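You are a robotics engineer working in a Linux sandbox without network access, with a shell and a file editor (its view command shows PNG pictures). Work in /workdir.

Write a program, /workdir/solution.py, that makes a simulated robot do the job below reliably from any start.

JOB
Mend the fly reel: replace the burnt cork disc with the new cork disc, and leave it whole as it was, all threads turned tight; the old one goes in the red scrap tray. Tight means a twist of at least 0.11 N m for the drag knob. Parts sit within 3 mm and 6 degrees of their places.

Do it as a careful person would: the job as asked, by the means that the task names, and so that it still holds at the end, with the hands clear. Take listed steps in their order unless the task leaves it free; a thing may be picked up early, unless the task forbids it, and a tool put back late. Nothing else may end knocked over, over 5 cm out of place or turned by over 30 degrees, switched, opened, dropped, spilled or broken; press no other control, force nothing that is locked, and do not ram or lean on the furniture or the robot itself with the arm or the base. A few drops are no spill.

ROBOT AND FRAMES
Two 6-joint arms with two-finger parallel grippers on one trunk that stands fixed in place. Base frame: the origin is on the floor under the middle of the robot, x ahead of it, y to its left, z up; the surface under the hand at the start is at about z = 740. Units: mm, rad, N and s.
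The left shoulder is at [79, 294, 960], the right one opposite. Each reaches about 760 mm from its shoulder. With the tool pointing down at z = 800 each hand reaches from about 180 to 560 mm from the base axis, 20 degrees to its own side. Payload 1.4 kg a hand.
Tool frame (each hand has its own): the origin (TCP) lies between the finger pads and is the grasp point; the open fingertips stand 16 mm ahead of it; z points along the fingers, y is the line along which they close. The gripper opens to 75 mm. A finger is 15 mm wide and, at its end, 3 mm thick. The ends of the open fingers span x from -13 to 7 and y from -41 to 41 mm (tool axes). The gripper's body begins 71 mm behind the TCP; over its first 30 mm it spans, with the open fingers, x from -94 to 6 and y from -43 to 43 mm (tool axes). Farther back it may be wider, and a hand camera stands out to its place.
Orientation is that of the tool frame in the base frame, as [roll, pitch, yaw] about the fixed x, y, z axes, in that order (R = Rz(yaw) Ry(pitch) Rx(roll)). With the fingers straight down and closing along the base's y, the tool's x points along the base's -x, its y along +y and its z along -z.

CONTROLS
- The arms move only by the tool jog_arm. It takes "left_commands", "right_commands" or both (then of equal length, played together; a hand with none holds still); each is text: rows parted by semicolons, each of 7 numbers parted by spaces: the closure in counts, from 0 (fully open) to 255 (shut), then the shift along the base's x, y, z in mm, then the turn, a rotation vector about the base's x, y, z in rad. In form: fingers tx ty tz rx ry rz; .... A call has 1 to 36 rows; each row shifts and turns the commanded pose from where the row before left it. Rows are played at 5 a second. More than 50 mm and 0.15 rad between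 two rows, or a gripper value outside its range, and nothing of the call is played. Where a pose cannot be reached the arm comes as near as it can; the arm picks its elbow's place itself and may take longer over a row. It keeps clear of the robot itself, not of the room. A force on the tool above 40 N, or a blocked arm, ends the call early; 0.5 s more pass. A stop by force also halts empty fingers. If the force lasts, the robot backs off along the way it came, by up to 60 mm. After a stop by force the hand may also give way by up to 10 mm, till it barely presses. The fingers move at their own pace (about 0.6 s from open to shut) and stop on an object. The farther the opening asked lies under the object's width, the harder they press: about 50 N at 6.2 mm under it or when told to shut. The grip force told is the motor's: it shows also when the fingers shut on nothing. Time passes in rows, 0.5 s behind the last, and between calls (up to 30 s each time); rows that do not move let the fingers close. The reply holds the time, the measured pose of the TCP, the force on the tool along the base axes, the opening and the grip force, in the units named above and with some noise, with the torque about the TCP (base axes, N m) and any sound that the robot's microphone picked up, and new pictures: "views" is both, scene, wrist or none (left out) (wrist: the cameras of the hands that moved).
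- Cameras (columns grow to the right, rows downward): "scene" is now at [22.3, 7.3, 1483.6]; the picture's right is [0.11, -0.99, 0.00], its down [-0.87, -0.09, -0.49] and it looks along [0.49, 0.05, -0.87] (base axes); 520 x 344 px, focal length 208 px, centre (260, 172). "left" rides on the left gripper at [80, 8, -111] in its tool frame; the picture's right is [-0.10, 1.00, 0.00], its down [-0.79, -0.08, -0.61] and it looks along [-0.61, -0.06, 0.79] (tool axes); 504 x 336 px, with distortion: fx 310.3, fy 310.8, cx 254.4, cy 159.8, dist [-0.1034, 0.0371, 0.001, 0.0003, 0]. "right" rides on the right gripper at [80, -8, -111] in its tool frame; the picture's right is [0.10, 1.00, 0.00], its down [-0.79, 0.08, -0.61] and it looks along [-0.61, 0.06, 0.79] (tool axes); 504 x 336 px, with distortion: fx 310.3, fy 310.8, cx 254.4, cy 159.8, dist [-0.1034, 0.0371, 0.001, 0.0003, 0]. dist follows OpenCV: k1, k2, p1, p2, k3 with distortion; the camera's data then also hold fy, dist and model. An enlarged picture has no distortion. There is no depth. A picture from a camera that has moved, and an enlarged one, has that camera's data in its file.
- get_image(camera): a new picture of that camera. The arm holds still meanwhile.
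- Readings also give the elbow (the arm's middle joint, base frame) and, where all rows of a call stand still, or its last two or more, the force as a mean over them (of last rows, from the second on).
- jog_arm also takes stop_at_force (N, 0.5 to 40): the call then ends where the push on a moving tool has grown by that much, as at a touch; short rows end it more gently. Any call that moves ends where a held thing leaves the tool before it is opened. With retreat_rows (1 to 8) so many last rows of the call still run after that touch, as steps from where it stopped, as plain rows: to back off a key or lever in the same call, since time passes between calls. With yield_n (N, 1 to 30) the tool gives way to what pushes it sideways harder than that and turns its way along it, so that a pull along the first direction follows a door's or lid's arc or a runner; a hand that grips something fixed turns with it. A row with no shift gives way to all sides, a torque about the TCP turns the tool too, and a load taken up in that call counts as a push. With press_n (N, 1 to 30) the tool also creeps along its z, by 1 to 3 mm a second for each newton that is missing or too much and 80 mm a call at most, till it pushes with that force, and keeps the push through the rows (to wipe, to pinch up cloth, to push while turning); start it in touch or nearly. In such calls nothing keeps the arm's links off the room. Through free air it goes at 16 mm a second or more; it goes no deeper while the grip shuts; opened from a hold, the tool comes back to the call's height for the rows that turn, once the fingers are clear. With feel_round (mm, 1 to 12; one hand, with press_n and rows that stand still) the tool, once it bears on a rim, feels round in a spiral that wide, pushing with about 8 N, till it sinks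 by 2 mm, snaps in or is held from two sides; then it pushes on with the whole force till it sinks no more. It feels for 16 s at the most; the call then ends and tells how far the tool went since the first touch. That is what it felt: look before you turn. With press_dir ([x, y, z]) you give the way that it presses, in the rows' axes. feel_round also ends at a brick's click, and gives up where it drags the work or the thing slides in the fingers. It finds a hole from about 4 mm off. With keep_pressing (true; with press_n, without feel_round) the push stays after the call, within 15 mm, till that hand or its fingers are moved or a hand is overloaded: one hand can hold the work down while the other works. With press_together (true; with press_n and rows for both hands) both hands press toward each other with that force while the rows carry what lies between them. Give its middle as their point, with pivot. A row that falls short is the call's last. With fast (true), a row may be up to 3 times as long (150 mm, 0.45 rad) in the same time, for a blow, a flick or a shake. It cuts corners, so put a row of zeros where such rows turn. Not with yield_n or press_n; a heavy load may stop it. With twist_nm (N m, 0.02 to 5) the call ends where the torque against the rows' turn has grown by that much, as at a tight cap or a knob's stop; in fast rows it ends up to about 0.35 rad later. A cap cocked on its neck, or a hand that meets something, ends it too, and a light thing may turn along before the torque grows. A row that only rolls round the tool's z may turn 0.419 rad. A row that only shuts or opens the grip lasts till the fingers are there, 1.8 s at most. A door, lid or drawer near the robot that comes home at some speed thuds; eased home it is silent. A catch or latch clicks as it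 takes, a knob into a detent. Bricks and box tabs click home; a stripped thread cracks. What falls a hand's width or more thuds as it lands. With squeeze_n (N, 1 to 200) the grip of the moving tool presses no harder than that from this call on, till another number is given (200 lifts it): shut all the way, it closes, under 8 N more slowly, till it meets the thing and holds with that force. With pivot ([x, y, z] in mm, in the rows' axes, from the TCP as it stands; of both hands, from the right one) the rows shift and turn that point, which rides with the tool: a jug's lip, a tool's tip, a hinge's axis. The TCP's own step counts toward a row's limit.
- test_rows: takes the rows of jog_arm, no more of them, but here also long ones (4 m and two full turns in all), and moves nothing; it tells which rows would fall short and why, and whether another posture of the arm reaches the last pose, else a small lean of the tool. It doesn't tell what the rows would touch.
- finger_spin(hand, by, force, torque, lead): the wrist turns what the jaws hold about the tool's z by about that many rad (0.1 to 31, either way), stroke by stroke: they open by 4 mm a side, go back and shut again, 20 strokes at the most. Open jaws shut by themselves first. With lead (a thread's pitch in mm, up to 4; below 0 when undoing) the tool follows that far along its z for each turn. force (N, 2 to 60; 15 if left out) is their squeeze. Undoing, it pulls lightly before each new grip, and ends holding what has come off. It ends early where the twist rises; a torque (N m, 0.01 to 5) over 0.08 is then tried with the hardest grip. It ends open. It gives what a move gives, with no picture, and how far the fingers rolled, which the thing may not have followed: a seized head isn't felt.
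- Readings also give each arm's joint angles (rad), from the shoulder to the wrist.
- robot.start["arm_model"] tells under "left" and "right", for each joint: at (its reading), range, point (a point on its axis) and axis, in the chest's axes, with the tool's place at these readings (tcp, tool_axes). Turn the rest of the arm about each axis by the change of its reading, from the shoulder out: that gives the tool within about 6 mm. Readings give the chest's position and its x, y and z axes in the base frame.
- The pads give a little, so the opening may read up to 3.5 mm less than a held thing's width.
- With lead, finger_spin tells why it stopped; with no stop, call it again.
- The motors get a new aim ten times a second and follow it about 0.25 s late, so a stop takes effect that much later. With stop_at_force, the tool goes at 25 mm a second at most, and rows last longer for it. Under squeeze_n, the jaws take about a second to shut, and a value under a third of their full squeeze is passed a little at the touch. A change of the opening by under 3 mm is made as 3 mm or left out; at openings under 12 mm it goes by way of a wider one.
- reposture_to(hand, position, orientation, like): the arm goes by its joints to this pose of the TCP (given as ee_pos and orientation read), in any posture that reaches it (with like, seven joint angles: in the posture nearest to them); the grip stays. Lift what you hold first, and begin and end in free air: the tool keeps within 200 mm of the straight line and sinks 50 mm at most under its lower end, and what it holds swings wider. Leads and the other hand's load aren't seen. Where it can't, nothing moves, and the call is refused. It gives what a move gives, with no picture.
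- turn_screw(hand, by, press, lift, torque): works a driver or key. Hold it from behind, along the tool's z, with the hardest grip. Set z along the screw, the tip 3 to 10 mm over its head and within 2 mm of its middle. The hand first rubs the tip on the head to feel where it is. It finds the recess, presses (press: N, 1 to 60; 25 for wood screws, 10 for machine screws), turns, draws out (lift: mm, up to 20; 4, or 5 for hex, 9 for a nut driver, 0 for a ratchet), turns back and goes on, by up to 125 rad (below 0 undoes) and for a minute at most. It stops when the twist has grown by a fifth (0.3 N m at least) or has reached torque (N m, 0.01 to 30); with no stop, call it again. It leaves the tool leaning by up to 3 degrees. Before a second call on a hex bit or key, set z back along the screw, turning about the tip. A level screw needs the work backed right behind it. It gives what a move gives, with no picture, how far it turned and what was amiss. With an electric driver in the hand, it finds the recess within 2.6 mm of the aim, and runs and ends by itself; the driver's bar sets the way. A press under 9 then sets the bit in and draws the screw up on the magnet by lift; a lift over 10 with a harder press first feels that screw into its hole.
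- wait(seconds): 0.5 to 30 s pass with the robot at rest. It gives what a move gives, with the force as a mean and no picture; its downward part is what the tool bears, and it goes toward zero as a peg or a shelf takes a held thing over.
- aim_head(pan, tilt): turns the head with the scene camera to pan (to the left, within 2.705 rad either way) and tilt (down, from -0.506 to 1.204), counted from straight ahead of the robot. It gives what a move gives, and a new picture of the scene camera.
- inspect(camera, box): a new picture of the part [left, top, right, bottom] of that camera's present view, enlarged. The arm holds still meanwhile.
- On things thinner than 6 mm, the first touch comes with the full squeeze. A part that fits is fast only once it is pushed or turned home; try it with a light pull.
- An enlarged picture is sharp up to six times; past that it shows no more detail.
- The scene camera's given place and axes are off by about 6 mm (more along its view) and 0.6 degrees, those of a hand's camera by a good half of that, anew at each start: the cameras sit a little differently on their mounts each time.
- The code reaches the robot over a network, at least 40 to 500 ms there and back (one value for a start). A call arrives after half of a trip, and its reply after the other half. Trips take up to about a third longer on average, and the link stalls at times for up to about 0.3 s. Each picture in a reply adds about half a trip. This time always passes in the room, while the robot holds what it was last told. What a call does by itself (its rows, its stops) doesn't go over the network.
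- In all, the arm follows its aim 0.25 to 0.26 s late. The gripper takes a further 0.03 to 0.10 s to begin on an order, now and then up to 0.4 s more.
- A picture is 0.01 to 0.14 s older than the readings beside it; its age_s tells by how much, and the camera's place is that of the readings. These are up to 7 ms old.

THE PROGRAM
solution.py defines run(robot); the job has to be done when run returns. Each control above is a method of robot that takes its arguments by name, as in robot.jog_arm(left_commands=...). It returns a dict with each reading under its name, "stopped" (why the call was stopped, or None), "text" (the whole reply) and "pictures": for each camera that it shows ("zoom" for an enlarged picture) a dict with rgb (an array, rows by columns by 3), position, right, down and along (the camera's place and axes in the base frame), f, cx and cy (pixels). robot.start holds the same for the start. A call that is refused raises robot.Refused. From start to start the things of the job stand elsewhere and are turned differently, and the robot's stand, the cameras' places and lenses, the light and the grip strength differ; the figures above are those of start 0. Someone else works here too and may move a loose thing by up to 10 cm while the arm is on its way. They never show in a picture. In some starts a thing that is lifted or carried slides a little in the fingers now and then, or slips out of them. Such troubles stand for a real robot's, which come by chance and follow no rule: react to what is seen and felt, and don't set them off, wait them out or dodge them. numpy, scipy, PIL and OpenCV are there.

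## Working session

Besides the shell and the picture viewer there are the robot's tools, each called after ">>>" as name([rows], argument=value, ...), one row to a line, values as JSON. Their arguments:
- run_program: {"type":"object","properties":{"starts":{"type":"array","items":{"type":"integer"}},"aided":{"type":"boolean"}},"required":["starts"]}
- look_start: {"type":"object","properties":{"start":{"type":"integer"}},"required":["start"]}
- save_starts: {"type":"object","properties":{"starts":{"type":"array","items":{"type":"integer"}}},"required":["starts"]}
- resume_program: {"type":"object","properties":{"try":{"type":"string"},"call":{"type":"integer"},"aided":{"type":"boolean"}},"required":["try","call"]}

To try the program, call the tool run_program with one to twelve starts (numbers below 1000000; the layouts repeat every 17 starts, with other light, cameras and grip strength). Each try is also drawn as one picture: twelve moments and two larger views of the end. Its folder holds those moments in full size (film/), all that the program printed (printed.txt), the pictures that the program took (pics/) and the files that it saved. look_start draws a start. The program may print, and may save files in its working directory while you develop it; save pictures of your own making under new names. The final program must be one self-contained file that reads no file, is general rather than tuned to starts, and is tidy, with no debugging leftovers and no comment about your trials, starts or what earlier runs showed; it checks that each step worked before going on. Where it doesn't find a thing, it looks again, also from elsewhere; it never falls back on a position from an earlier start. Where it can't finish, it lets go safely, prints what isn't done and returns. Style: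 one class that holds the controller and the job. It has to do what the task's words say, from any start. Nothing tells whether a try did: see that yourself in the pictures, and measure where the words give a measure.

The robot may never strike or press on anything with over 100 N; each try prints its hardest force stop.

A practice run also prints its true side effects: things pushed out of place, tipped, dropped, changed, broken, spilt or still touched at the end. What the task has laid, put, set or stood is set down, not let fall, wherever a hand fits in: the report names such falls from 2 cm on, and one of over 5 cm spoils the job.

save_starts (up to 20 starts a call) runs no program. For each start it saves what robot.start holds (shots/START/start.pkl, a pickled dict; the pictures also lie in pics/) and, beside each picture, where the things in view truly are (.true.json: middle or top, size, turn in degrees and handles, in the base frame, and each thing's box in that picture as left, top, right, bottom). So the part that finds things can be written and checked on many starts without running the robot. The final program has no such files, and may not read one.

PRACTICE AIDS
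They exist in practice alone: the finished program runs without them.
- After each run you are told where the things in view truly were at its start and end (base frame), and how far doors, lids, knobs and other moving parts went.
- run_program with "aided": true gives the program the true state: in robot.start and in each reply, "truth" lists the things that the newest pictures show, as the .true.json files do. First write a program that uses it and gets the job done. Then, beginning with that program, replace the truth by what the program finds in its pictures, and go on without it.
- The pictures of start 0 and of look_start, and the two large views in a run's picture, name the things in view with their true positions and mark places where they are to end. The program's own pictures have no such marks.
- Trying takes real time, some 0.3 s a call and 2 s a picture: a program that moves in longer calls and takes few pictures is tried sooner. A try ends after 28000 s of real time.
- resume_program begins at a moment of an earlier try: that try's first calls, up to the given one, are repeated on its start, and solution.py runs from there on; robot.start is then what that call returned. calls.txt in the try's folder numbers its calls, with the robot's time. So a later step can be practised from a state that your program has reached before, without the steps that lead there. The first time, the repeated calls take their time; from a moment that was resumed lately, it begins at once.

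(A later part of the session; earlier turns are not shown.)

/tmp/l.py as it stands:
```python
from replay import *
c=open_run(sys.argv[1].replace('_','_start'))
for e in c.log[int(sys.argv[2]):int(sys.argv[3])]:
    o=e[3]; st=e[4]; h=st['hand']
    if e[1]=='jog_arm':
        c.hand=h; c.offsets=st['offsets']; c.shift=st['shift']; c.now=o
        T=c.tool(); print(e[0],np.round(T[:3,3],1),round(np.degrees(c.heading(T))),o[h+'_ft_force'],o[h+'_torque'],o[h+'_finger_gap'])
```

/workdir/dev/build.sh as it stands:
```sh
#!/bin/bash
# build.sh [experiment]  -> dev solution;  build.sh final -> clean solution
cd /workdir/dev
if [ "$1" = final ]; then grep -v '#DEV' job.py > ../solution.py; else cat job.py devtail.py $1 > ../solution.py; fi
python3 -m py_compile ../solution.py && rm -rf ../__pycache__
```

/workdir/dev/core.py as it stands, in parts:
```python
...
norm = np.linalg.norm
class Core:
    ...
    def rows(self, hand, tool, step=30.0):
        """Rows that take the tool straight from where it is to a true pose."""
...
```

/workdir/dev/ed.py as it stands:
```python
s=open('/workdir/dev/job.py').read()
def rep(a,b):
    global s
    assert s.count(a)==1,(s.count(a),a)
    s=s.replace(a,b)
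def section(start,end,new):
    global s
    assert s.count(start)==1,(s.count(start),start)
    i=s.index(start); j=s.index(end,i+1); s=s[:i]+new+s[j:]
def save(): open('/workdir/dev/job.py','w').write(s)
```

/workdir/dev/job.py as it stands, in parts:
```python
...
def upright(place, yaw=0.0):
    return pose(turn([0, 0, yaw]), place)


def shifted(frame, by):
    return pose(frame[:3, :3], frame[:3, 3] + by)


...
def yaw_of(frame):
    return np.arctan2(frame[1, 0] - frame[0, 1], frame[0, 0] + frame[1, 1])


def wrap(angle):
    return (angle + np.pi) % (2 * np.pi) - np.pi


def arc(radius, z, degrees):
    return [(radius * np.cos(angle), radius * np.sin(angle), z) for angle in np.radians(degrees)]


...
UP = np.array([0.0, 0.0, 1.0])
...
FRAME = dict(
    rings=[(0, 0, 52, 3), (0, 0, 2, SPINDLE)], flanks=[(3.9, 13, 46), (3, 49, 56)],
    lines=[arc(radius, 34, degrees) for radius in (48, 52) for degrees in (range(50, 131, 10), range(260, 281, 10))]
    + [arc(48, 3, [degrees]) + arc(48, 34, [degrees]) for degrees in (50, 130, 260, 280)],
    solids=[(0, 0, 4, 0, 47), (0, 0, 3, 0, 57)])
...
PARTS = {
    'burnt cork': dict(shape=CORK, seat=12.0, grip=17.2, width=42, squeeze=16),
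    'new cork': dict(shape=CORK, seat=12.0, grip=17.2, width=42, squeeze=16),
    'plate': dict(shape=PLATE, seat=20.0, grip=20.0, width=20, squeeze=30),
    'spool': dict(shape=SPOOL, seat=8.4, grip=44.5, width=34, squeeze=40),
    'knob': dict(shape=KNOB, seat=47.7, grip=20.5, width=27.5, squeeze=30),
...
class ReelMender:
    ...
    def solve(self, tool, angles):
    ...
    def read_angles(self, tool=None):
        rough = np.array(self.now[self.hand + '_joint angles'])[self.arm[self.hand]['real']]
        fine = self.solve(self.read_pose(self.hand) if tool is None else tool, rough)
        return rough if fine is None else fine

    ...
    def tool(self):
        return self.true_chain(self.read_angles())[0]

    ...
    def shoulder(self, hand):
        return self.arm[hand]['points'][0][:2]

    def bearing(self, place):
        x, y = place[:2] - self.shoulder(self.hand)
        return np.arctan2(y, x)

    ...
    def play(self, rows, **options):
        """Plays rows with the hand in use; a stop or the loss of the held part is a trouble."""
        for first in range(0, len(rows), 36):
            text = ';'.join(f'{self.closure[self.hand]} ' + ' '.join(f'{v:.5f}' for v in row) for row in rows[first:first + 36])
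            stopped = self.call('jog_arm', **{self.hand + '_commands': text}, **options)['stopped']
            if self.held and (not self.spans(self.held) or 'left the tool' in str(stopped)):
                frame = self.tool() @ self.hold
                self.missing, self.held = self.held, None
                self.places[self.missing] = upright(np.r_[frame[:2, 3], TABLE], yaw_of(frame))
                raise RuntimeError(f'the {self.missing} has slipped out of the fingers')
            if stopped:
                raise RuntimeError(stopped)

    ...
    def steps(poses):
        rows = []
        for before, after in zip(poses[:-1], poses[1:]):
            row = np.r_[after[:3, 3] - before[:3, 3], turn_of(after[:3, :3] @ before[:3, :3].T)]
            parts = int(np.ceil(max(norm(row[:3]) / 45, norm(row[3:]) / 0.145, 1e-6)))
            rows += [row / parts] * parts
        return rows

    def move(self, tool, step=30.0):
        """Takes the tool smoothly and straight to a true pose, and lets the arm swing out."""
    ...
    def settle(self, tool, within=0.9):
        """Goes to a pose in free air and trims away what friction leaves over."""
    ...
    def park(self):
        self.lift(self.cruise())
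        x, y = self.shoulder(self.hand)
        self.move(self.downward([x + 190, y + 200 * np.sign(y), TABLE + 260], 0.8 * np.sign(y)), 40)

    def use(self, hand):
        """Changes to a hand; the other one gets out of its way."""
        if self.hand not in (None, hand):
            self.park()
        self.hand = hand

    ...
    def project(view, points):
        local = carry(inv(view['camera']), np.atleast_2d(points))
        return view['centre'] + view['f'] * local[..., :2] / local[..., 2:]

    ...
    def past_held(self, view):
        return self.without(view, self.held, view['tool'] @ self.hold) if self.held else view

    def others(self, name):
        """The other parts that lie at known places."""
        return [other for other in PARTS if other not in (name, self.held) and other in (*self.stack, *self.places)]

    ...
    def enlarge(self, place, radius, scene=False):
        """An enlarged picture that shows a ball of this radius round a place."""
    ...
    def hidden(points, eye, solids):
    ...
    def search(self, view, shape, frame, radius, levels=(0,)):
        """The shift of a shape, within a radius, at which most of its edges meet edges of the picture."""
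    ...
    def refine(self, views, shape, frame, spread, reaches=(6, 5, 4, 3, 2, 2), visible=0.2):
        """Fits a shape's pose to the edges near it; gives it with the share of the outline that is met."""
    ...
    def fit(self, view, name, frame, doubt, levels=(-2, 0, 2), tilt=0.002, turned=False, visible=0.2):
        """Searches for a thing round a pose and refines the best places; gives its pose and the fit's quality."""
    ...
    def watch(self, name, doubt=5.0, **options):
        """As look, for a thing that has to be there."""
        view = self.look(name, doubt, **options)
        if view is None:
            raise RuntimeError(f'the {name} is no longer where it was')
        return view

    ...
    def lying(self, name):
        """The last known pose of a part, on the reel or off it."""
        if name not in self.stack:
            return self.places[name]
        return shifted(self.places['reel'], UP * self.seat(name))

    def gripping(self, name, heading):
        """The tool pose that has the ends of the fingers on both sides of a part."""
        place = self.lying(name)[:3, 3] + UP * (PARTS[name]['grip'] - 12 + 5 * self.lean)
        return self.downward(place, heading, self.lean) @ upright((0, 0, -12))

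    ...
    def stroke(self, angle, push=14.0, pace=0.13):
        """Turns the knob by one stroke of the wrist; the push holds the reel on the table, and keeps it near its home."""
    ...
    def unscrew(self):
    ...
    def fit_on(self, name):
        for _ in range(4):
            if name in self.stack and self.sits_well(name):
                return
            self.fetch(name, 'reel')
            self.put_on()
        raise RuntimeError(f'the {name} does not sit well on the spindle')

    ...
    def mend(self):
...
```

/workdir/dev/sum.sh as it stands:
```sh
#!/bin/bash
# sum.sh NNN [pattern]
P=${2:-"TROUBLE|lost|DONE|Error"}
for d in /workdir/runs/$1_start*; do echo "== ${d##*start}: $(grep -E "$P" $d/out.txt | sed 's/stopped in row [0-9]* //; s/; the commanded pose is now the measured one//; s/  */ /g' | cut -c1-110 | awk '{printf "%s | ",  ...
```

```bash
cd /workdir && cat > /tmp/p4.py <<'EOF'
import ed
R=ed.rep
ed.section('TABLE = 740.0','FRAME = dict(','''UP = np.array([0.0, 0.0, 1.0])
TABLE = 740.0
TRIES = 8
TROUBLES = (RuntimeError, ValueError, cv2.error)

# The robot: the joints' stiffness (N m per rad), the outline of a finger and the corners of the hand (tool axes),
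# the deck that the arms stand on, the farthest place worked at from a shoulder and the wrist's longest stroke.
STIFFNESS = np.array([80.0, 80, 80, 10, 10, 10])
FINGER = np.array([[-6.4, 0, 14.7], [4.7, 0, 15.9], [6.2, 2.6, 16.0], [6.4, 7.5, -11.8], [6.7, 15.85, -32.4]])
FINGER_BACK = np.array([[7.0, 36, -65], [-60, 0, -62], [-15, 0, 0]])
HULL = np.array([(x, side * y, z) for side in (-1, 1)
                 for x, y, z in ((7, 41, -5), (-13, 41, -5), (6, 45, -71), (-94, 45, -71), (100, 20, -132))])
DECK_FRONT, DECK_TOP = 150.0, 885.0
REACH = 515.0
STROKE = 3.4

# Looking: the share of an outline that has to meet edges, the heights and head angles tried, and a map of the table.
SURE, LIKELY = 0.55, 0.4
LEVELS = np.arange(-4.0, 22, 5)
HEAD_POSES = ((0.0, 1.1), (0.35, 0.95), (-0.35, 0.95))
CELL = 2.5
GRID = np.stack(np.meshgrid(np.arange(120, 680, CELL), np.arange(-595, 595, CELL), TABLE, indexing='ij'), -1)[:, :, 0]

# The things: the spindle's height, the length of its thread (1 mm a turn), the knob's least twist (N m) and the shapes.
SPINDLE = 58.0
THREAD = 6.0
TIGHT = 0.11
TRAY_FLOOR = 4.0
HANDLE = np.array([35.1, 0, 44.3])
''')
R('''POSTS = {name: [(x, y, high, radius) for x, y, radius, _, high in part['shape']['solids']] for name, part in PARTS.items()}
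''','''POSTS = {name: [(x, y, high, radius) for x, y, radius, _, high in part['shape']['solids']]
         for name, part in PARTS.items()}
''')
R('''        for first in range(0, len(rows), 36):
            text = ';'.join(f'{self.closure[self.hand]} ' + ' '.join(f'{v:.5f}' for v in row) for row in rows[first:first + 36])
''','''        lines = [f'{self.closure[self.hand]} ' + ' '.join(f'{v:.5f}' for v in row) for row in rows]
        for first in range(0, len(lines), 36):
            text = ';'.join(lines[first:first + 36])
''')
R('''        way = tool[:3, 3] - here[:3, 3]
        count = 2 + int(1.4 * max(norm(way) / step, norm(turn_of(tool[:3, :3] @ here[:3, :3].T)) / 0.12, abs(last - first)[5] / 0.13))
''','''        way, swing = tool[:3, 3] - here[:3, 3], turn_of(tool[:3, :3] @ here[:3, :3].T)
        count = 2 + int(1.4 * max(norm(way) / step, norm(swing) / 0.12, abs(last - first)[5] / 0.13))
''')
R('''            points = np.array(arc(radius + 1, low, range(0, 360, 15)) + arc(radius + 1, high, range(0, 360, 15))) + [x, y, 0]
            points = carry(frame, points)
''','''            rims = np.vstack([arc(radius + 1, z, range(0, 360, 15)) for z in (low, high)])
            points = carry(frame, rims + [x, y, 0])
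''')
R('''                layers.append(np.pad(cv2.GaussianBlur(cv2.dilate(layer, np.ones((3, 3))), (0, 0), 1.5) * view['free'], 1))
''','''                layer = cv2.GaussianBlur(cv2.dilate(layer, np.ones((3, 3))), (0, 0), 1.5)
                layers.append(np.pad(layer * view['free'], 1))
''')
R('''        """Gives how far off an edge is from each point in view, if there is one, how the pose moves it, and which these are."""
''','''        """Matches a shape's outline to the edges within reach of it.

        Gives, for the points in view, how far off their edges are, which have one and how a change of the pose moves
        them; and, for all points, which are in view.
        """
''')
R('''        peak = (across >= np.roll(across, 1, 1)) & (across > np.roll(across, -1, 1)) & (across > np.maximum(2 * along, 2.5))
''','''        peak = (across >= np.roll(across, 1, 1)) & (across > np.roll(across, -1, 1))
        peak &= across > np.maximum(2 * along, 2.5)
''')
R('''                weight = found / (1 + ((miss - jacobian @ step) * 4 / reach) ** 2)
                step = np.linalg.solve(jacobian.T @ (jacobian * weight[:, None]) + prior, jacobian.T @ (weight * miss) - prior @ moved)
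''','''                weighted = jacobian.T * found / (1 + ((miss - jacobian @ step) * 4 / reach) ** 2)
                step = np.linalg.solve(weighted @ jacobian + prior, weighted @ miss - prior @ moved)
''')
R('''        turns, shades = [frame @ upright((0, 0, 0), angle) for angle in np.arange(10) * np.pi / 5], []
        for turned in turns:
            u, v = np.clip(self.project(view, carry(turned, patch)), 0, np.array(view['free'].shape[::-1]) - 1).astype(int).T
''','''        corner = np.array(view['free'].shape[::-1]) - 1
        turns, shades = [frame @ upright((0, 0, 0), angle) for angle in np.arange(10) * np.pi / 5], []
        for turned in turns:
            u, v = np.clip(self.project(view, carry(turned, patch)), 0, corner).astype(int).T
''')
R('''        whole = dict(rings=FRAME['rings'][:1], solids=[]) if 'spool' in self.stack else dict(FRAME)
        for part in self.stack:
            shape, seat = PARTS[part]['shape'], self.seat(part)
            whole['solids'] = whole['solids'] + [(x, y, r, low + seat, high + seat) for x, y, r, low, high in shape['solids']]
            if part == 'spool' or 'spool' not in self.stack:
                whole['rings'] = whole['rings'] + [(x, y, r, z + seat) for x, y, r, z in shape['rings']]
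''','''        shown = dict(rings=FRAME['rings'][:1], solids=[]) if 'spool' in self.stack else FRAME
        whole = {kind: list(items) for kind, items in shown.items()}
        for part in self.stack:
            shape, seat = PARTS[part]['shape'], self.seat(part)
            whole['solids'] += [(x, y, r, low + seat, high + seat) for x, y, r, low, high in shape['solids']]
            if part == 'spool' or 'spool' not in self.stack:
                whole['rings'] += [(x, y, r, z + seat) for x, y, r, z in shape['rings']]
''')
R('''            out = np.maximum(abs(x * np.cos(angle) + y * np.sin(angle)) - 55, abs(y * np.cos(angle) - x * np.sin(angle)) - 45)
            votes = cv2.filter2D(patch, -1, ((out < 0) - 1.0 * ((out > 2) & (out < 12))) / (out < 0).sum(), borderType=cv2.BORDER_CONSTANT)
''','''            c, s = np.cos(angle), np.sin(angle)
            out = np.maximum(abs(x * c + y * s) - 55, abs(y * c - x * s) - 45)
            stencil = ((out < 0) - 1.0 * ((out > 2) & (out < 12))) / (out < 0).sum()
            votes = cv2.filter2D(patch, -1, stencil, borderType=cv2.BORDER_CONSTANT)
''')
R('''        """Looks for a thing near a guess or its last known place with the hand's camera; gives the view with its pose, or None."""
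''','''        """Looks for a thing near a guess or its last known place; gives the hand's view with its pose, or None."""
''')
R('''            found, quality = max((found, quality), self.fit(view, name, guess, doubt, turned=True, **options), key=lambda fit: fit[1])
''','''            other, merit = self.fit(view, name, guess, doubt, turned=True, **options)
            if merit > quality:
                found, quality = other, merit
''')
R('''        _, labels, sizes, _ = cv2.connectedComponentsWithStats(1 - cv2.morphologyEx(table, cv2.MORPH_CLOSE, np.ones((2, 2))))
''','''        table = cv2.morphologyEx(table, cv2.MORPH_CLOSE, np.ones((2, 2)))
        _, labels, sizes, _ = cv2.connectedComponentsWithStats(1 - table)
''')
R('''        for i in range(14, GRID.shape[0], 28):
            for j in range(14, GRID.shape[1], 28):
                if min(self.away(hand, GRID[i, j]) for hand in self.hands) < 600:
                    trials += [self.search(view, shape, upright(GRID[i, j] + UP * level, angle), 14 * CELL) for angle in turns]
        taken = [frame for other, frame in self.places.items() if other in PARTS and other != name and other not in self.stack]
''','''        for place in GRID[14::28, 14::28].reshape(-1, 3):
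            if min(self.away(hand, place) for hand in self.hands) < 600:
                trials += [self.search(view, shape, upright(place + UP * level, angle), 14 * CELL) for angle in turns]
        taken = [self.places[other] for other in self.others(name) if other not in self.stack]
''')
R('''        """Finds a thing anywhere on the table: with the head's camera from several angles, else with the hands' cameras."""
''','''        """Finds a thing anywhere on the table: with the head's camera from several angles, else with the hands'."""
''')
R('''        cost = norm(GRID - self.places['reel'][:3, 3], axis=2) + 1.5 * np.clip(need + 20 - room, 0, None) + 20 * np.clip(need - room, 0, None)
        cost += 2 * np.clip(DECK_FRONT + 160 - GRID[..., 0], 0, None)
        for hand in hands:
            away = self.away(hand, GRID)
            cost += 0.3 * away + 1.5 * np.clip(away - 455, 0, None) + 20 * np.clip(abs(away - 365) - 135, 0, None)
''','''        cost = norm(GRID - self.places['reel'][:3, 3], axis=2) + 2 * np.maximum(DECK_FRONT + 160 - GRID[..., 0], 0)
        cost += 1.5 * np.maximum(need + 20 - room, 0) + 20 * np.maximum(need - room, 0)
        for hand in hands:
            away = self.away(hand, GRID)
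            cost += 0.3 * away + 1.5 * np.maximum(away - 455, 0) + 20 * np.maximum(abs(away - 365) - 135, 0)
''')
R('''                block = np.c_[np.c_[np.cross(axes, reel[:3, 3] - points), axes].T, np.eye(6, 3), -np.eye(6)[:, [0, 1, 5]]]
                rows.append(block * weight[:, None])
                misses.append(weight * np.r_[first[:2, 3] - reel[:2, 3], TABLE - reel[2, 3], np.cross(reel[:3, 2], UP)[:2],
                                             wrap(yaw_of(first) - yaw_of(reel))])
''','''                by_joints = np.c_[np.cross(axes, reel[:3, 3] - points), axes].T
                rows.append(np.c_[by_joints, np.eye(6, 3), -np.eye(6)[:, [0, 1, 5]]] * weight[:, None])
                misses.append(weight * np.r_[first[:2, 3] - reel[:2, 3], TABLE - reel[2, 3],
                                             np.cross(reel[:3, 2], UP)[:2], wrap(yaw_of(first) - yaw_of(reel))])
''')
R('''        return carry(self.gripping(name, heading), np.array([(0, side * (PARTS[name]['width'] / 2 + 10), 16) for side in (-1, 1)]))
''','''        aside = PARTS[name]['width'] / 2 + 10
        return carry(self.gripping(name, heading), np.array([(0, -aside, 16), (0, aside, 16)]))
''')
R('''        things, posts = ([name], []) if name in self.stack else ([name, 'reel', 'tray', *self.others(name)], list(self.snags))
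''','''        things, posts = [name], []
        if name not in self.stack:
            things += ['reel', 'tray', *self.others(name)]
            posts += self.snags
''')
R('''        """Goes to where a thing was last seen, follows it till it is in the middle of the view, and tells if it is there."""
''','''        """Goes to where a thing was last seen, follows it till it is well in view, and tells if it is there."""
''')
R('''        view = self.past_held(self.enlarge(self.places['reel'][:3, 3], 70))
        found, quality = self.refine([view], self.shape('reel'), self.places['reel'], (1, 1, 0.3, 1e-4, 1e-4, 0.02), (10, 8, 6, 4, 3, 2), 0.04)
''','''        reel, spread = self.places['reel'], (1, 1, 0.3, 1e-4, 1e-4, 0.02)
        view = self.past_held(self.enlarge(reel[:3, 3], 70))
        found, quality = self.refine([view], self.shape('reel'), reel, spread, (10, 8, 6, 4, 3, 2), 0.04)
''')
R('''        fits = [self.refine([view], part['shape'], shifted(reel, reel[:3, 2] * (part['seat'] + rise)), (play, play, 3, 1e-4, 1e-4, 1e-4))
                for rise in rises]
''','''        guesses = [reel @ upright(UP * (part['seat'] + rise)) for rise in rises]
        fits = [self.refine([view], part['shape'], guess, (play, play, 3, 1e-4, 1e-4, 1e-4)) for guess in guesses]
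''')
R('''        """Turns the knob by one stroke of the wrist; the push holds the reel on the table, and keeps it near its home."""
''','''        """Turns the knob by one stroke of the wrist; the push holds the reel on the table and near its home."""
''')
R('''        if max(self.away(hand, self.lying(thing)[:3, 3]) for thing in (name, goal)) > REACH and self.nearest(name) != self.nearest(goal):
''','''        if self.farthest(hand, name, goal) > REACH and self.nearest(name) != self.nearest(goal):
''')
R('''    def nearest(self, *names):
        """The hand that has the least far to reach for all of these things."""
        return min(self.hands, key=lambda hand: max(self.away(hand, self.lying(name)[:3, 3]) for name in names))
''','''    def farthest(self, hand, *names):
        """How far a hand has to reach for all of these things."""
        return max(self.away(hand, self.lying(name)[:3, 3]) for name in names)

    def nearest(self, *names):
        """The hand that has the least far to reach for all of these things."""
        return min(self.hands, key=lambda hand: self.farthest(hand, *names))
''')
# docstrings
for head,doc in {
 'def turn(vector):':'The rotation matrix of a rotation vector.',
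 'def turn_of(matrix):':'The rotation vector of a rotation matrix.',
 'def carry(frame, points):':'Takes points from a pose\'s own axes into those that the pose is given in.',
 'def squared(columns):':'The rotation matrix nearest to these columns.',
 '    def solve(self, tool, angles):':'The joint angles near these that give a tool pose, or None.',
 '    def read_angles(self, tool=None):':'The motor angles, refined by the reading of the tool\'s pose, which has more digits.',
 '    def tool(self):':'The true pose of the tool in use.',
 '    def bearing(self, place):':'The direction in which a place lies from the shoulder.',
 '    def steps(poses):':'The rows that lead through these poses.',
 '    def park(self):':'Takes the hand out of the way of the other one and of the head\'s camera.',
 '    def hidden(points, eye, solids):':'Tells which points lie behind a solid, as seen from the eye.',
 '    def unscrew(self):':'Turns the knob back till it is off its thread, and most of a turn more.',
 '    def fit_on(self, name):':'Puts a part on the spindle, and takes it up again for as long as it does not sit well.',
 '    def mend(self):':'Does the steps of the job in their order; ends with the hands clear, also if one cannot be done.',
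}.items():
    ind=' '*(len(head)-len(head.lstrip())+4)
    R('\n'+head+'\n','\n'+head+'\n'+ind+'"""'+doc+'"""\n')
R('''class ReelMender:
''','''class ReelMender:
    """The controller and the job. One hand works at a time; a trouble is raised, and its step is taken up again."""

''')
R('''        self.held, self.hold = None, None
        self.missing = None
        self.snags = []
        self.stack = ['burnt cork', 'plate', 'spool', 'knob']
        self.places = {}
        self.rise = 0.0
        self.lean = 0.0
        self.frame_yaw = None
        self.home = None
        self.room = None
''','''        self.lean = 0.0  # how far the fingers lean outward for the work in hand
        self.held, self.hold = None, None  # the part in the fingers, and its pose in the tool's frame
        self.missing = None  # a part that has slipped away
        self.snags = []  # posts where the fingers did not get through
        self.stack = ['burnt cork', 'plate', 'spool', 'knob']  # the parts on the spindle, from the bottom
        self.rise = 0.0  # how far the topmost of them stands over its seat
        self.places = {}  # the last known poses of the things
        self.frame_yaw = None
        self.home = None  # the reel's pose before the knob is turned
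        self.room = None  # the free room round each place of the grid
''')
ed.save()
EOF
cd dev && cp job.py job_v6.py && PYTHONPATH=.:$PYTHONPATH python3 /tmp/p4.py && awk 'length>120 && !/#DEV/ {print NR": "$0}' job.py; cd .. && dev/build.sh e17.py && cat dev/t2.py | head -30
```

```text
from replay import *
import multiprocessing as mp
def one(d):
    c=open_run(d); out=[]; rng=np.random.default_rng(1)
    for n,name,G,q in c.fits:
        if name!='reel' or q<0.55 or 'spool' in c.log[n][4]['stack']: continue
        prev=[f for f in c.fits if f[0]<n and f[1]=='reel']
        if prev and n-prev[-1][0]<=4: continue
        v=c.past_held(get(c,n)); t=[t for e in c.log[:n+1] for t in e[3].get('truth') or [] if t['name']=='reel frame'][-1]
        shape=c.shape('reel'); G0=G@upright((0,0,0),rng.uniform(-.5,.5))
        walls=dict(lines=FRAME['lines'],solids=shape['solids'])
        turns=[G0@upright((0,0,0),a) for a in np.radians(range(-60,61,2))]
        votes=np.array([c.votes(v,walls,t,np.zeros((1,3)))[0] for t in turns])
        A,qa=c.refine([v],shape,turns[int(np.nanargmax(votes))],(5,5,3,.002,.002,.1),(3,2,2))
        B,qb=max((c.refine([v],shape,G0@upright((0,0,0),a),(5,5,3,.002,.002,.1)) for a in np.radians(range(-36,37,6))),key=lambda f:f[1])
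        E=lambda F:round(np.degrees(wrap(yaw_of(F)-np.radians(t['yaw']))))
        out.append((os.path.basename(d),n,c.held,E(G),E(A),E(B),round(q,2),round(qa,2),round(qb,2)))
    return out
if __name__=='__main__':
    D=sorted(glob.glob('/workdir/runs/022_*')+glob.glob('/workdir/runs/024_*'))
    with mp.Pool(2) as p: R=sum(p.map(one,D,1),[])
    for k in (3,4,5): print(k,np.percentile([abs(r[k]) for r in R],[50,90,97,100]))
    for r in R:
        if max(abs(x) for x in r[3:6])>3: print(r)
```

>>> run_program(starts=[105,109,112,113,116,117,118,119], aided=true)

```text
start 105: the program ran to its end; ended at 1162 s after 552 calls; force stops 0; side effects: none; picture: runs/030_start105/film.png
truly, at the start (base frame, mm): reel frame middle [331.0, -2.0, 769.0], turned -62.0 degrees; new cork disc middle [348.0, 362.0, 760.0], turned -104.0 degrees; reel spool middle [325.0, -4.0, 771.0], turned -62.0 degrees; drag knob middle [325.0, -4.0, 797.0], turned -62.0 degrees; red scrap tray top [464.0, -193.0, 744.0], turned 116.0 degrees; scrap tray middle [464.0, -193.0, 751.0], turned -64.0 degrees; reel service board middle [399.0, 306.0, 750.0], turned -104.0 degrees; leaflet middle [670.0, 26.0, 873.0], turned -95.0 degrees
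truly, at the end (base frame, mm): reel frame middle [330.0, -2.0, 769.0], turned -56.0 degrees; new cork disc middle [325.0, -5.0, 756.0], turned -93.0 degrees; ratchet plate middle [325.0, -5.0, 766.0], turned -57.0 degrees; reel spool middle [324.0, -5.0, 771.0], turned -56.0 degrees; drag knob middle [325.0, -5.0, 803.0], turned -56.0 degrees; burnt cork disc middle [460.0, -192.0, 748.0], turned 174.0 degrees; red scrap tray top [463.0, -189.0, 744.0], turned 116.0 degrees; reel service board middle [398.0, 306.0, 750.0], turned -104.0 degrees

start 109: the program ran to its end; ended at 1236 s after 569 calls; force stops 0; side effects: none; picture: runs/030_start109/film.png
truly, at the start (base frame, mm): reel frame middle [438.0, -51.0, 769.0], turned -82.0 degrees; new cork disc middle [406.0, 234.0, 760.0], turned -70.0 degrees; reel spool middle [432.0, -52.0, 771.0], turned -82.0 degrees; drag knob middle [432.0, -52.0, 797.0], turned -82.0 degrees; red scrap tray top [458.0, -217.0, 744.0], turned 98.0 degrees; scrap tray middle [458.0, -217.0, 751.0], turned -82.0 degrees; reel service board middle [479.0, 216.0, 750.0], turned -70.0 degrees
truly, at the end (base frame, mm): reel frame middle [434.0, -61.0, 769.0], turned -77.0 degrees; new cork disc middle [428.0, -62.0, 756.0], turned -83.0 degrees; reel spool middle [428.0, -62.0, 771.0], turned -77.0 degrees; drag knob middle [428.0, -62.0, 803.0], turned -78.0 degrees; burnt cork disc middle [456.0, -219.0, 748.0], turned -5.0 degrees; red scrap tray top [458.0, -217.0, 744.0], turned 98.0 degrees; scrap tray middle [458.0, -217.0, 751.0], turned -82.0 degrees; reel service board middle [479.0, 216.0, 750.0], turned -69.0 degrees

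start 112: the program ran to its end; ended at 1112 s after 614 calls; force stops 0; side effects: none; picture: runs/030_start112/film.png
truly, at the start (base frame, mm): reel frame middle [459.0, -54.0, 769.0], turned -109.0 degrees; new cork disc middle [361.0, 289.0, 760.0], turned -99.0 degrees; reel spool middle [453.0, -52.0, 771.0], turned -109.0 degrees; drag knob middle [453.0, -52.0, 797.0], turned -109.0 degrees; red scrap tray top [474.0, -254.0, 744.0], turned 117.0 degrees; scrap tray middle [474.0, -254.0, 751.0], turned -63.0 degrees; reel service board middle [416.0, 238.0, 750.0], turned -99.0 degrees; leaflet middle [661.0, -51.0, 873.0], turned -90.0 degrees
truly, at the end (base frame, mm): reel frame middle [451.0, -58.0, 769.0], turned -105.0 degrees; new cork disc middle [446.0, -56.0, 756.0], turned -32.0 degrees; reel spool middle [446.0, -57.0, 771.0], turned -106.0 degrees; drag knob middle [446.0, -57.0, 803.0], turned -103.0 degrees; burnt cork disc middle [471.0, -257.0, 748.0], turned -116.0 degrees; red scrap tray top [474.0, -254.0, 744.0], turned 117.0 degrees; reel service board middle [416.0, 238.0, 750.0], turned -99.0 degrees; scrap tray middle [474.0, -254.0, 751.0], turned -63.0 degrees

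start 113: the program ran to its end; ended at 1200 s after 626 calls; force stops 0; side effects: none; picture: runs/030_start113/film.png
truly, at the start (base frame, mm): reel frame middle [343.0, -14.0, 769.0], turned -115.0 degrees; new cork disc middle [355.0, 232.0, 760.0], turned -92.0 degrees; reel spool middle [338.0, -11.0, 771.0], turned -115.0 degrees; drag knob middle [338.0, -11.0, 797.0], turned -115.0 degrees; red scrap tray top [453.0, -364.0, 744.0], turned 59.0 degrees; reel service board middle [415.0, 187.0, 750.0], turned -92.0 degrees; scrap tray middle [453.0, -364.0, 751.0], turned -121.0 degrees; leaflet middle [671.0, -43.0, 873.0], turned -83.0 degrees
truly, at the end (base frame, mm): reel frame middle [368.0, 0.0, 769.0], turned -90.0 degrees; new cork disc middle [363.0, 0.0, 756.0], turned -55.0 degrees; ratchet plate middle [363.0, 0.0, 766.0], turned -93.0 degrees; reel spool middle [362.0, 0.0, 771.0], turned -90.0 degrees; drag knob middle [362.0, 0.0, 803.0], turned -99.0 degrees; burnt cork disc middle [450.0, -365.0, 748.0], turned -128.0 degrees; red scrap tray top [453.0, -364.0, 744.0], turned 59.0 degrees; scrap tray middle [453.0, -364.0, 751.0], turned -121.0 degrees; reel service board middle [415.0, 187.0, 750.0], turned -92.0 degrees

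start 116: the program ran to its end; ended at 778 s after 424 calls; force stops 0; side effects: none; picture: runs/030_start116/film.png
truly, at the start (base frame, mm): reel frame middle [353.0, -81.0, 769.0], turned -43.0 degrees; new cork disc middle [347.0, 258.0, 760.0], turned -76.0 degrees; reel spool middle [349.0, -86.0, 771.0], turned -43.0 degrees; drag knob middle [349.0, -86.0, 797.0], turned -43.0 degrees; red scrap tray top [465.0, -281.0, 744.0], turned 88.0 degrees; scrap tray middle [465.0, -281.0, 751.0], turned -92.0 degrees; reel service board middle [418.0, 232.0, 750.0], turned -76.0 degrees; leaflet middle [666.0, -29.0, 873.0], turned -96.0 degrees
truly, at the end (base frame, mm): reel frame middle [356.0, -84.0, 769.0], turned -42.0 degrees; new cork disc middle [347.0, 258.0, 760.0], turned -76.0 degrees; ratchet plate middle [375.0, -195.0, 746.0], turned -45.0 degrees; reel spool middle [304.0, 40.0, 762.0], turned -53.0 degrees; drag knob middle [309.0, -205.0, 749.0], turned -39.0 degrees; burnt cork disc middle [370.0, -110.0, 752.0], turned -44.0 degrees; red scrap tray top [465.0, -281.0, 744.0], turned 88.0 degrees; scrap tray middle [465.0, -281.0, 751.0], turned -92.0 degrees; reel service board middle [418.0, 232.0, 750.0], turned -76.0 degrees
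Stopped because something is in the way of the fingers. Not done: lay the burnt cork in the tray; put on the new cork; put on the plate; put on the spool; put on the knob; tighten the knob.

start 117: the program ran to its end; ended at 1120 s after 587 calls; force stops 0; side effects: none; picture: runs/030_start117/film.png
truly, at the start (base frame, mm): reel frame middle [347.0, -108.0, 769.0], turned -97.0 degrees; new cork disc middle [399.0, 263.0, 760.0], turned -90.0 degrees; reel spool middle [341.0, -108.0, 771.0], turned -97.0 degrees; drag knob middle [341.0, -108.0, 797.0], turned -97.0 degrees; red scrap tray top [495.0, -320.0, 744.0], turned 54.0 degrees; scrap tray middle [495.0, -320.0, 751.0], turned -126.0 degrees; reel service board middle [461.0, 221.0, 750.0], turned -90.0 degrees
truly, at the end (base frame, mm): reel frame middle [355.0, -113.0, 769.0], turned -86.0 degrees; new cork disc middle [350.0, -113.0, 756.0], turned -176.0 degrees; reel spool middle [350.0, -113.0, 771.0], turned -87.0 degrees; drag knob middle [349.0, -113.0, 803.0], turned -73.0 degrees; burnt cork disc middle [495.0, -325.0, 748.0], turned 147.0 degrees; red scrap tray top [495.0, -324.0, 744.0], turned 54.0 degrees; scrap tray middle [495.0, -324.0, 751.0], turned -126.0 degrees; reel service board middle [461.0, 221.0, 750.0], turned -90.0 degrees

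start 118: the program ran to its end; ended at 1575 s after 693 calls; force stops 0; side effects: none; picture: runs/030_start118/film.png
truly, at the start (base frame, mm): reel frame middle [480.0, 82.0, 769.0], turned -85.0 degrees; new cork disc middle [387.0, 427.0, 760.0], turned -106.0 degrees; reel spool middle [474.0, 82.0, 771.0], turned -85.0 degrees; drag knob middle [474.0, 82.0, 797.0], turned -85.0 degrees; red scrap tray top [509.0, -133.0, 744.0], turned 91.0 degrees; scrap tray middle [509.0, -133.0, 751.0], turned -89.0 degrees; reel service board middle [435.0, 369.0, 750.0], turned -106.0 degrees
truly, at the end (base frame, mm): reel frame middle [483.0, 68.0, 769.0], turned -77.0 degrees; new cork disc middle [478.0, 67.0, 756.0], turned -166.0 degrees; ratchet plate middle [478.0, 67.0, 766.0], turned -82.0 degrees; reel spool middle [478.0, 67.0, 771.0], turned -77.0 degrees; drag knob middle [478.0, 67.0, 803.0], turned -80.0 degrees; burnt cork disc middle [511.0, -135.0, 748.0], turned -100.0 degrees; red scrap tray top [510.0, -137.0, 744.0], turned 91.0 degrees; reel service board middle [435.0, 369.0, 750.0], turned -106.0 degrees

start 119: the program ran to its end; ended at 1151 s after 610 calls; force stops 0; side effects: none; picture: runs/030_start119/film.png
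truly, at the start (base frame, mm): reel frame middle [383.0, 2.0, 769.0], turned -111.0 degrees; new cork disc middle [434.0, 373.0, 760.0], turned -114.0 degrees; reel spool middle [378.0, 4.0, 771.0], turned -111.0 degrees; drag knob middle [378.0, 4.0, 797.0], turned -111.0 degrees; red scrap tray top [498.0, -157.0, 744.0], turned 96.0 degrees; scrap tray middle [498.0, -157.0, 751.0], turned -84.0 degrees; reel service board middle [474.0, 309.0, 750.0], turned -114.0 degrees; leaflet middle [713.0, 116.0, 873.0], turned -90.0 degrees
truly, at the end (base frame, mm): reel frame middle [386.0, 9.0, 769.0], turned -108.0 degrees; new cork disc middle [380.0, 11.0, 756.0], turned -166.0 degrees; reel spool middle [381.0, 11.0, 771.0], turned -108.0 degrees; drag knob middle [381.0, 11.0, 803.0], turned -96.0 degrees; burnt cork disc middle [501.0, -156.0, 748.0], turned -134.0 degrees; red scrap tray top [498.0, -157.0, 744.0], turned 96.0 degrees; reel service board middle [474.0, 309.0, 750.0], turned -114.0 degrees
```

```bash
cd /workdir && dev/sum.sh 030 "DROP|DONE|TROUBLE|LEANING|Error" | sed 's/TROUBLE RuntimeError//g; s/has slipped out of the fingers/slip/g; s/something is in the way of the fingers/INWAY/g; s/LEANING \([a-z ]*[0-9.]*\) [^|]*|/LEAN \1 |/g' | cut -c1-760
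```

```text
== 105: 246 DROP spool r 53 z 782.0 tilt 30 | 247 ('the spool slip') | 265 LEAN spool 0.7 | 336 DROP burnt cork r 35 z 748.0 tilt 0 | 337 ('the burnt cork slip') | 400 DROP new cork r 43 z 748.0 tilt 0 | 401 ('the new cork slip') | 515 ('the knob is no longer where it was') | 550 DONE | 
== 109: 244 DROP spool r 15 z 787.0 tilt 30 | 245 ('the spool slip') | 265 LEAN spool 0.58 | 331 DROP burnt cork r 44 z 748.0 tilt 0 | 332 ('the burnt cork slip') | 409 DROP new cork r 28 z 752.0 tilt 13 | 410 ('the new cork slip') | 567 DONE | 
== 112: 251 DROP spool r 50 z 777.0 tilt 22 | 252 ('the spool slip') | 270 LEAN spool 0.78 | 340 DROP burnt cork r 55 z 747.0 tilt 9 | 341 ('the burnt cork slip') | 364 ('INWAY') | 448 DROP new cork r 20 z 753.0 tilt 14 | 449 ('the new cork slip') | 461 ('the new cork is no longer where it was') | 612 DONE | 
== 113: 240 DROP spool r 76 z 781.0 tilt 29 | 241 ('the spool slip') | 259 LEAN spool 0.75 | 268 ('INWAY') | 287 LEAN spool 0.78 | 295 ('INWAY') | 315 LEAN spool 0.74 | 324 ('INWAY') | 343 LEAN spool 0.74 | 394 DROP plate r 36 z 750.0 tilt 0 | 395 ('the plate slip') | 419 DROP burnt cork r 53 z 749.0 tilt 13 | 420 ('the burnt cork slip') | 474 DROP new cork r 31 z 748.0 tilt 0 | 475 ('the new cork slip') | 624 DONE | 
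== 116: 243 ('the spool slip') | 261 LEAN spool 0.67 | 325 DROP burnt cork r 27 z 753.0 tilt 13 | 326 ('the burnt cork slip') | 341 ('the burnt cork is no longer where it was') | 352 ('the burnt cork is no longer where it was') | 368 ('INWAY') | 385 ('INWAY') | 397 ('the burnt cork is no longer where it was') | 413 ('INWAY') | 420 ('INWAY') | 
== 117: 240 DROP spool r 14 z 786.0 tilt 30 | 241 ('the spool slip') | 261 LEAN spool 0.65 | 324 DROP burnt cork r 9 z 762.0 tilt 134 | 325 ('the burnt cork slip') | 346 LEAN burnt cork 0.62 | 417 ('the left hand does not reach [ 342. -101. 740.]') | 421 DROP new cork r 25 z 752.0 tilt 13 | 422 ('the new cork slip') | 585 DONE | 
== 118: 265 DROP spool r 54 z 777.0 tilt 22 | 266 ('the spool slip') | 284 LEAN spool 0.77 | 296 ('INWAY') | 317 LEAN spool 0.74 | 327 ('INWAY') | 347 LEAN spool 0.76 | 395 DROP plate r 25 z 750.0 tilt 0 | 396 ('the plate slip') | 428 DROP burnt cork r 30 z 752.0 tilt 12 | 429 ('the burnt cork slip') | 512 DROP new cork r 34 z 757.0 tilt 29 | 513 ('the new cork slip') | 531 LEAN new cork 0.73 | 691 DONE | 
== 119: 237 DROP spool r 38 z 779.0 tilt 25 | 238 ('the spool slip') | 256 LEAN spool 0.76 | 266 ('INWAY') | 285 LEAN spool 0.79 | 295 ('INWAY') | 314 LEAN spool 0.75 | 391 DROP burnt cork r 53 z 778.0 tilt 0 | 392 ('the burnt cork slip') | 445 DROP new cork r 65 z 747.0 tilt 8 | 446 ('the new cork slip') | 608 DONE | 
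```

```bash
cd /workdir/dev && for r in 113 118 119; do grep -A1 -E "LEANING spool|lost spool" ../runs/030_start$r/out.txt | grep -v "^--" | cut -c1-170 | head -5; done; PYTHONPATH=.:$PYTHONPATH python3 /tmp/l.py 030_113 264 269;  PYTHONPATH=.:$PYTHONPATH python3 /tmp/l.py 030_118 292 297; PYTHONPATH=.:$PYTHONPATH python3 /tmp/l.py 030_119 262 267; grep -B14 -A8 "does not reach" ../runs/030_start117/out.txt | cut -c1-150
```

```text
242   lost spool [377.43 -78.31 740.  ] [336.76 -13.47 740.88]
243    truth [('reel spool', [378.0, -59.0, 781.0], -117.0, 29)]
259    LEANING spool 0.75 [374.91 -63.37 785.35] [31.91 72.06]
259    truth [('reel frame', [345.0, -18.0, 769.0], -113.0, 0), ('reel spool', [378.0, -59.0, 781.0], -117.0, 29)]
270   lost spool [377.43 -78.31 740.  ] [336.76 -13.47 740.88]
267   lost spool [423.13  75.96 740.  ] [474.43  86.32 740.47]
268    truth [('reel spool', [418.0, 68.0, 777.0], -82.0, 22)]
284    LEANING spool 0.77 [419.28  74.48 782.07] [22.72 16.38]
284    truth [('reel frame', [478.0, 80.0, 769.0], -82.0, 0), ('reel spool', [418.0, 68.0, 777.0], -82.0, 22)]
298   lost spool [423.13  75.96 740.  ] [474.43  86.32 740.47]
239   lost spool [383.38 -46.86 740.  ] [380.98  -8.91 740.93]
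240    truth [('reel spool', [357.0, -54.0, 779.0], -128.0, 25)]
256    LEANING spool 0.76 [361.   -65.49 785.9 ] [25.54 38.55]
256    truth [('reel frame', [380.0, -2.0, 769.0], -109.0, 0), ('reel spool', [357.0, -54.0, 779.0], -128.0, 25)]
268   lost spool [383.38 -46.86 740.  ] [380.98  -8.91 740.93]
264 [371.9 -69.2 815.4] 72 [-0.5, 0.4, 0.5] [-0.01, 0.03, 0.01] 45.4
265 [373.6 -68.3 800.4] 72 [0.0, -0.5, 4.8] [-0.09, 0.1, 0.01] 45.4
266 [373.6 -68.  800. ] 72 [0.6, -1.3, 6.5] [-0.08, 0.18, 0.01] 45.4
267 [373.5 -67.9 799.9] 72 [-0.5, -1.4, 8.8] [-0.02, 0.18, 0.04] 45.4
268 [391.  -54.9 810. ] 72 [-1.4, -1.2, -0.3] [-0.07, 0.12, -0.06] 45.4
292 [415.8  72.7 799. ] 16 [-0.6, -0.4, 3.1] [0.06, 0.07, 0.0] 45.6
293 [415.7  72.4 798.6] 16 [-1.5, 1.3, 5.5] [0.02, 0.15, -0.01] 45.6
294 [415.1  72.1 798.3] 16 [-0.8, 0.6, 7.8] [0.06, 0.14, -0.03] 45.4
295 [415.6  72.8 797.7] 16 [-5.3, 2.5, 9.6] [0.07, 0.07, -0.1] 45.4
296 [435.1  60.9 805.6] 17 [-2.0, 1.1, 0.4] [0.02, 0.11, -0.03] 45.8
262 [355.6 -69.6 799.5] 39 [-0.7, -1.7, 3.1] [0.05, 0.0, 0.0] 45.6
263 [355.7 -69.6 799.5] 39 [-1.7, -2.3, 4.6] [0.02, 0.06, -0.02] 45.6
264 [356.1 -69.9 799.3] 38 [-2.9, -2.3, 6.9] [-0.09, 0.05, 0.0] 45.6
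265 [356.1 -69.6 799.2] 38 [-3.8, -2.5, 8.7] [-0.08, 0.1, 0.02] 45.6
266 [379.6 -50.4 812.7] 39 [1.7, 1.9, 1.8] [-0.01, 0.03, 0.01] 45.4
391    down 10 [ 0.62 -0.17  9.29] [0.4, -1.6, 1.0]
393 pressed t 790.5 [ 491.46 -309.6   760.34] [-0.17  0.36 -1.45] F [-1.2, -0.8, 2.7] T [0.0, -0.02, 0.02] gap 41.0 17.1
397   see burnt cork 0.96 [ 490.91 -313.75  744.85] [-0.04 -0.  ] -40.9 in tool [-3.72 -3.49 33.26]
397    truth [('burnt cork disc', [495.0, -325.0, 748.0], 147.0, 180)]
399 PICK new cork left
402   see new cork 0.79 [387.1  275.26 753.36] [-0.01  0.  ] 0.0 in tool [12.92 -4.62 82.62]
402    heading [-4.32 -4.32] 0.0
406   see new cork 0.93 [387.53 275.33 753.12] [-0.05  0.  ] 0.0 in tool [ 2.6   0.71 36.97]
409   see new cork 0.86 [387.83 275.31 752.61] [-0.04 -0.  ] 0.0 in tool [ 0.28  0.42 18.54]
410 gripped t 819.5 [385.2  275.15 769.09] [ 0.02 -7.6  -4.25] F [0.3, -0.2, 0.4] T [0.02, -0.01, 0.04] gap 41.0 15.4
413    truth [('reel frame', [356.0, -111.0, 769.0], -93.0, 0), ('new cork disc', [397.0, 262.0, 818.0], -90.0, 2)]
414   see held new cork 0.84 [387.11 274.87 810.87] [0.17 0.16] 0.4 in tool [-0.03  0.01 16.1 ]
414 PUT ON new cork
417   see reel 0.74 [ 342.45 -100.89  739.81] [0.02 0.03] -93.9 in tool [-5.09  4.11 92.01]
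417 TROUBLE RuntimeError('the left hand does not reach [ 342. -101.  740.]')
417    free place new cork [397.5  20.  740. ] 63.84999554315198
417 LAY new cork [397.5  20.  740. ]
421 DROP new cork r 25 z 752.0 tilt 13
422 TROUBLE RuntimeError('the new cork has slipped out of the fingers')
424   lost new cork [336.47 -75.67 740.  ] [ 342.45 -100.89  740.  ]
425    truth [('new cork disc', [340.0, -84.0, 752.0], -141.0, 13)]
427   see new cork 0.59 [334.14 -73.96 749.9 ] [-0.    0.01] -51.1 in tool [-14.84  -0.27  87.2 ]
428 PICK new cork right
```

```bash
cd /workdir/dev && grep -A62 "DROP burnt" ../runs/030_start116/out.txt | cut -c1-125 | grep -v PICK | head -56; PYTHONPATH=.:$PYTHONPATH python3 /tmp/l.py 030_116 360 369
```

```text
325 DROP burnt cork r 27 z 753.0 tilt 13
326 TROUBLE RuntimeError('the burnt cork has slipped out of the fingers')
328   lost burnt cork [ 370.35 -119.27  740.  ] [353.61 -99.62 741.22]
329    truth [('burnt cork disc', [366.0, -111.0, 753.0], -47.0, 13)]
331   see burnt cork 0.71 [ 374.29 -120.1   737.23] [-0. -0.] -48.7 in tool [-1.61 -2.5  99.74]
334   see burnt cork 0.73 [ 373.2  -120.71  740.99] [ 0.   -0.01] -48.7 in tool [ 0.93 -0.58 93.29]
334    heading [ 29.78 -67.63] 0.0
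336   see burnt cork 0.86 [ 368.74 -119.47  749.39] [  7.12 -10.12] -48.8 in tool [ 3.21 -3.23 26.84]
338   see burnt cork 0.85 [ 368.06 -118.35  749.68] [  7.15 -10.1 ] -48.9 in tool [ 1.65 -1.26 36.19]
341   see burnt cork 0.51 [ 366.48 -116.    751.67] [ 4.24 -3.32] -48.9 in tool [ 2.46 -1.96 15.19]
341 TROUBLE RuntimeError('the burnt cork is no longer where it was')
346   see burnt cork 0.74 [ 369.87 -120.31  750.14] [-0.   -0.01] -49.0 in tool [-1.59 -3.11 83.58]
346    heading [ 30.09 -38.66] 3.4
349   see burnt cork 0.83 [ 368.91 -119.68  748.98] [  6.8  -10.27] -48.7 in tool [ 0.88  0.17 37.33]
352   see burnt cork 0.54 [ 366.49 -117.49  749.4 ] [-0.08 -4.74] -48.7 in tool [ 3.05  0.27 16.46]
352 TROUBLE RuntimeError('the burnt cork is no longer where it was')
357   see burnt cork 0.7 [ 372.5  -119.21  749.16] [ 0.   -0.01] -48.7 in tool [-2.17 -1.65 85.79]
357    heading [30.04  7.12] 5.3
359   see burnt cork 0.88 [ 371.09 -119.56  748.62] [ 7.15 -9.88] -48.8 in tool [ 1.83 -1.47 38.92]
365   see burnt cork 0.89 [ 370.43 -118.77  747.76] [ 6.84 -9.98] -48.9 in tool [-0.71 -0.03 20.  ]
368 TROUBLE RuntimeError('something is in the way of the fingers')
373   see burnt cork 0.71 [ 373.22 -118.86  748.84] [-0.   -0.01] -48.9 in tool [-1.41 -1.11 85.85]
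373    heading [30.03  7.11] 8.2
375   see burnt cork 0.9 [ 371.97 -118.96  748.48] [ 6.93 -9.84] -48.9 in tool [ 1.02 -0.29 38.92]
381   see burnt cork 0.88 [ 370.3  -117.62  748.24] [ 7.15 -9.97] -48.9 in tool [ 2.33  0.47 19.6 ]
385 TROUBLE RuntimeError('something is in the way of the fingers')
390   see burnt cork 0.71 [ 374.36 -118.13  745.32] [ 0. -0.] -48.9 in tool [-1.51 -2.93 90.13]
390    heading [ 30.04 -67.36] 5.1
393   see burnt cork 0.88 [ 371.23 -117.67  749.62] [ 7.66 -9.85] -49.1 in tool [ 1.52 -3.08 31.33]
395   see burnt cork 0.87 [ 370.65 -116.38  749.69] [ 7.48 -9.88] -49.3 in tool [ 1.42 -2.36 37.99]
397   see burnt cork 0.49 [ 370.59 -116.39  749.6 ] [0.89 2.78] -49.3 in tool [-0.18 -0.24 37.45]
397 TROUBLE RuntimeError('the burnt cork is no longer where it was')
402   see burnt cork 0.74 [ 372.84 -118.8   749.41] [ 0.   -0.01] -49.3 in tool [-0.98 -3.28 85.77]
402    heading [30.07  7.15] 8.6
405   see burnt cork 0.89 [ 371.45 -118.39  748.54] [ 6.99 -9.8 ] -49.4 in tool [ 1.25 -0.44 38.24]
411   see burnt cork 0.87 [ 370.68 -117.62  748.08] [  7.04 -10.09] -49.4 in tool [ 0.46  0.07 19.7 ]
413 TROUBLE RuntimeError('something is in the way of the fingers')
418   see burnt cork 0.76 [ 372.74 -118.58  750.22] [ 0.   -0.01] -49.4 in tool [-1.98 -2.64 83.13]
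418    heading [30.1  81.67] 7.4
420 TROUBLE RuntimeError('something is in the way of the fingers')
360 [ 370.3 -119.4  768.6] 7 [0.4, 0.8, 3.0] [0.0, 0.01, 0.02] 56.7
361 [ 370.4 -119.7  768.5] 7 [-2.8, 0.0, 3.3] [-0.01, -0.01, 0.05] 56.7
362 [ 370.6 -119.9  768.2] 7 [-4.7, -1.0, 4.3] [0.05, 0.04, -0.02] 56.7
363 [ 370.3 -119.3  768.2] 7 [-1.4, -0.5, 5.5] [0.07, 0.03, 0.06] 56.7
364 [ 369.9 -118.8  768.2] 7 [-1.9, 0.0, 5.8] [0.12, 0.04, 0.03] 56.7
366 [ 370.3 -119.2  768. ] 7 [-0.7, -1.2, 6.4] [0.06, 0.1, 0.03] 56.7
367 [ 369.9 -118.5  767.8] 7 [0.6, -0.8, 9.2] [0.13, 0.12, 0.04] 56.7
368 [ 371.7 -116.9  768.6] 7 [-4.7, -3.8, 2.2] [-0.06, 0.06, 0.06] 56.7
```

```bash
cd /workdir && cat > /tmp/p5.py <<'EOF'
import ed
R=ed.rep
R('''        for clear in (50, 20, 0):
            self.settle(shifted(tool, UP * clear), 1.5)
''','''        for clear in (50, 20):
            self.settle(shifted(tool, UP * clear), 1.5)
        self.move(tool, 5)
''')
R('''        for clear in clears:
            for _ in range(4):
                self.settle(shifted(self.gripping(name, heading), UP * clear), 0.9 + clear / 20)
                view = self.watch('reel' if name in self.stack else name)
''','''        seen = None
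        for clear in clears:
            for _ in range(4):
                self.settle(shifted(self.gripping(name, heading), UP * clear), 0.9 + clear / 20)
                view = self.watch('reel') if name in self.stack else self.watch(name, guess=seen)
                seen = view['found']
''')
ed.save()
EOF
cd dev && PYTHONPATH=.:$PYTHONPATH python3 /tmp/p5.py && cd .. && dev/build.sh e17.py
```

```text
(no output)
```

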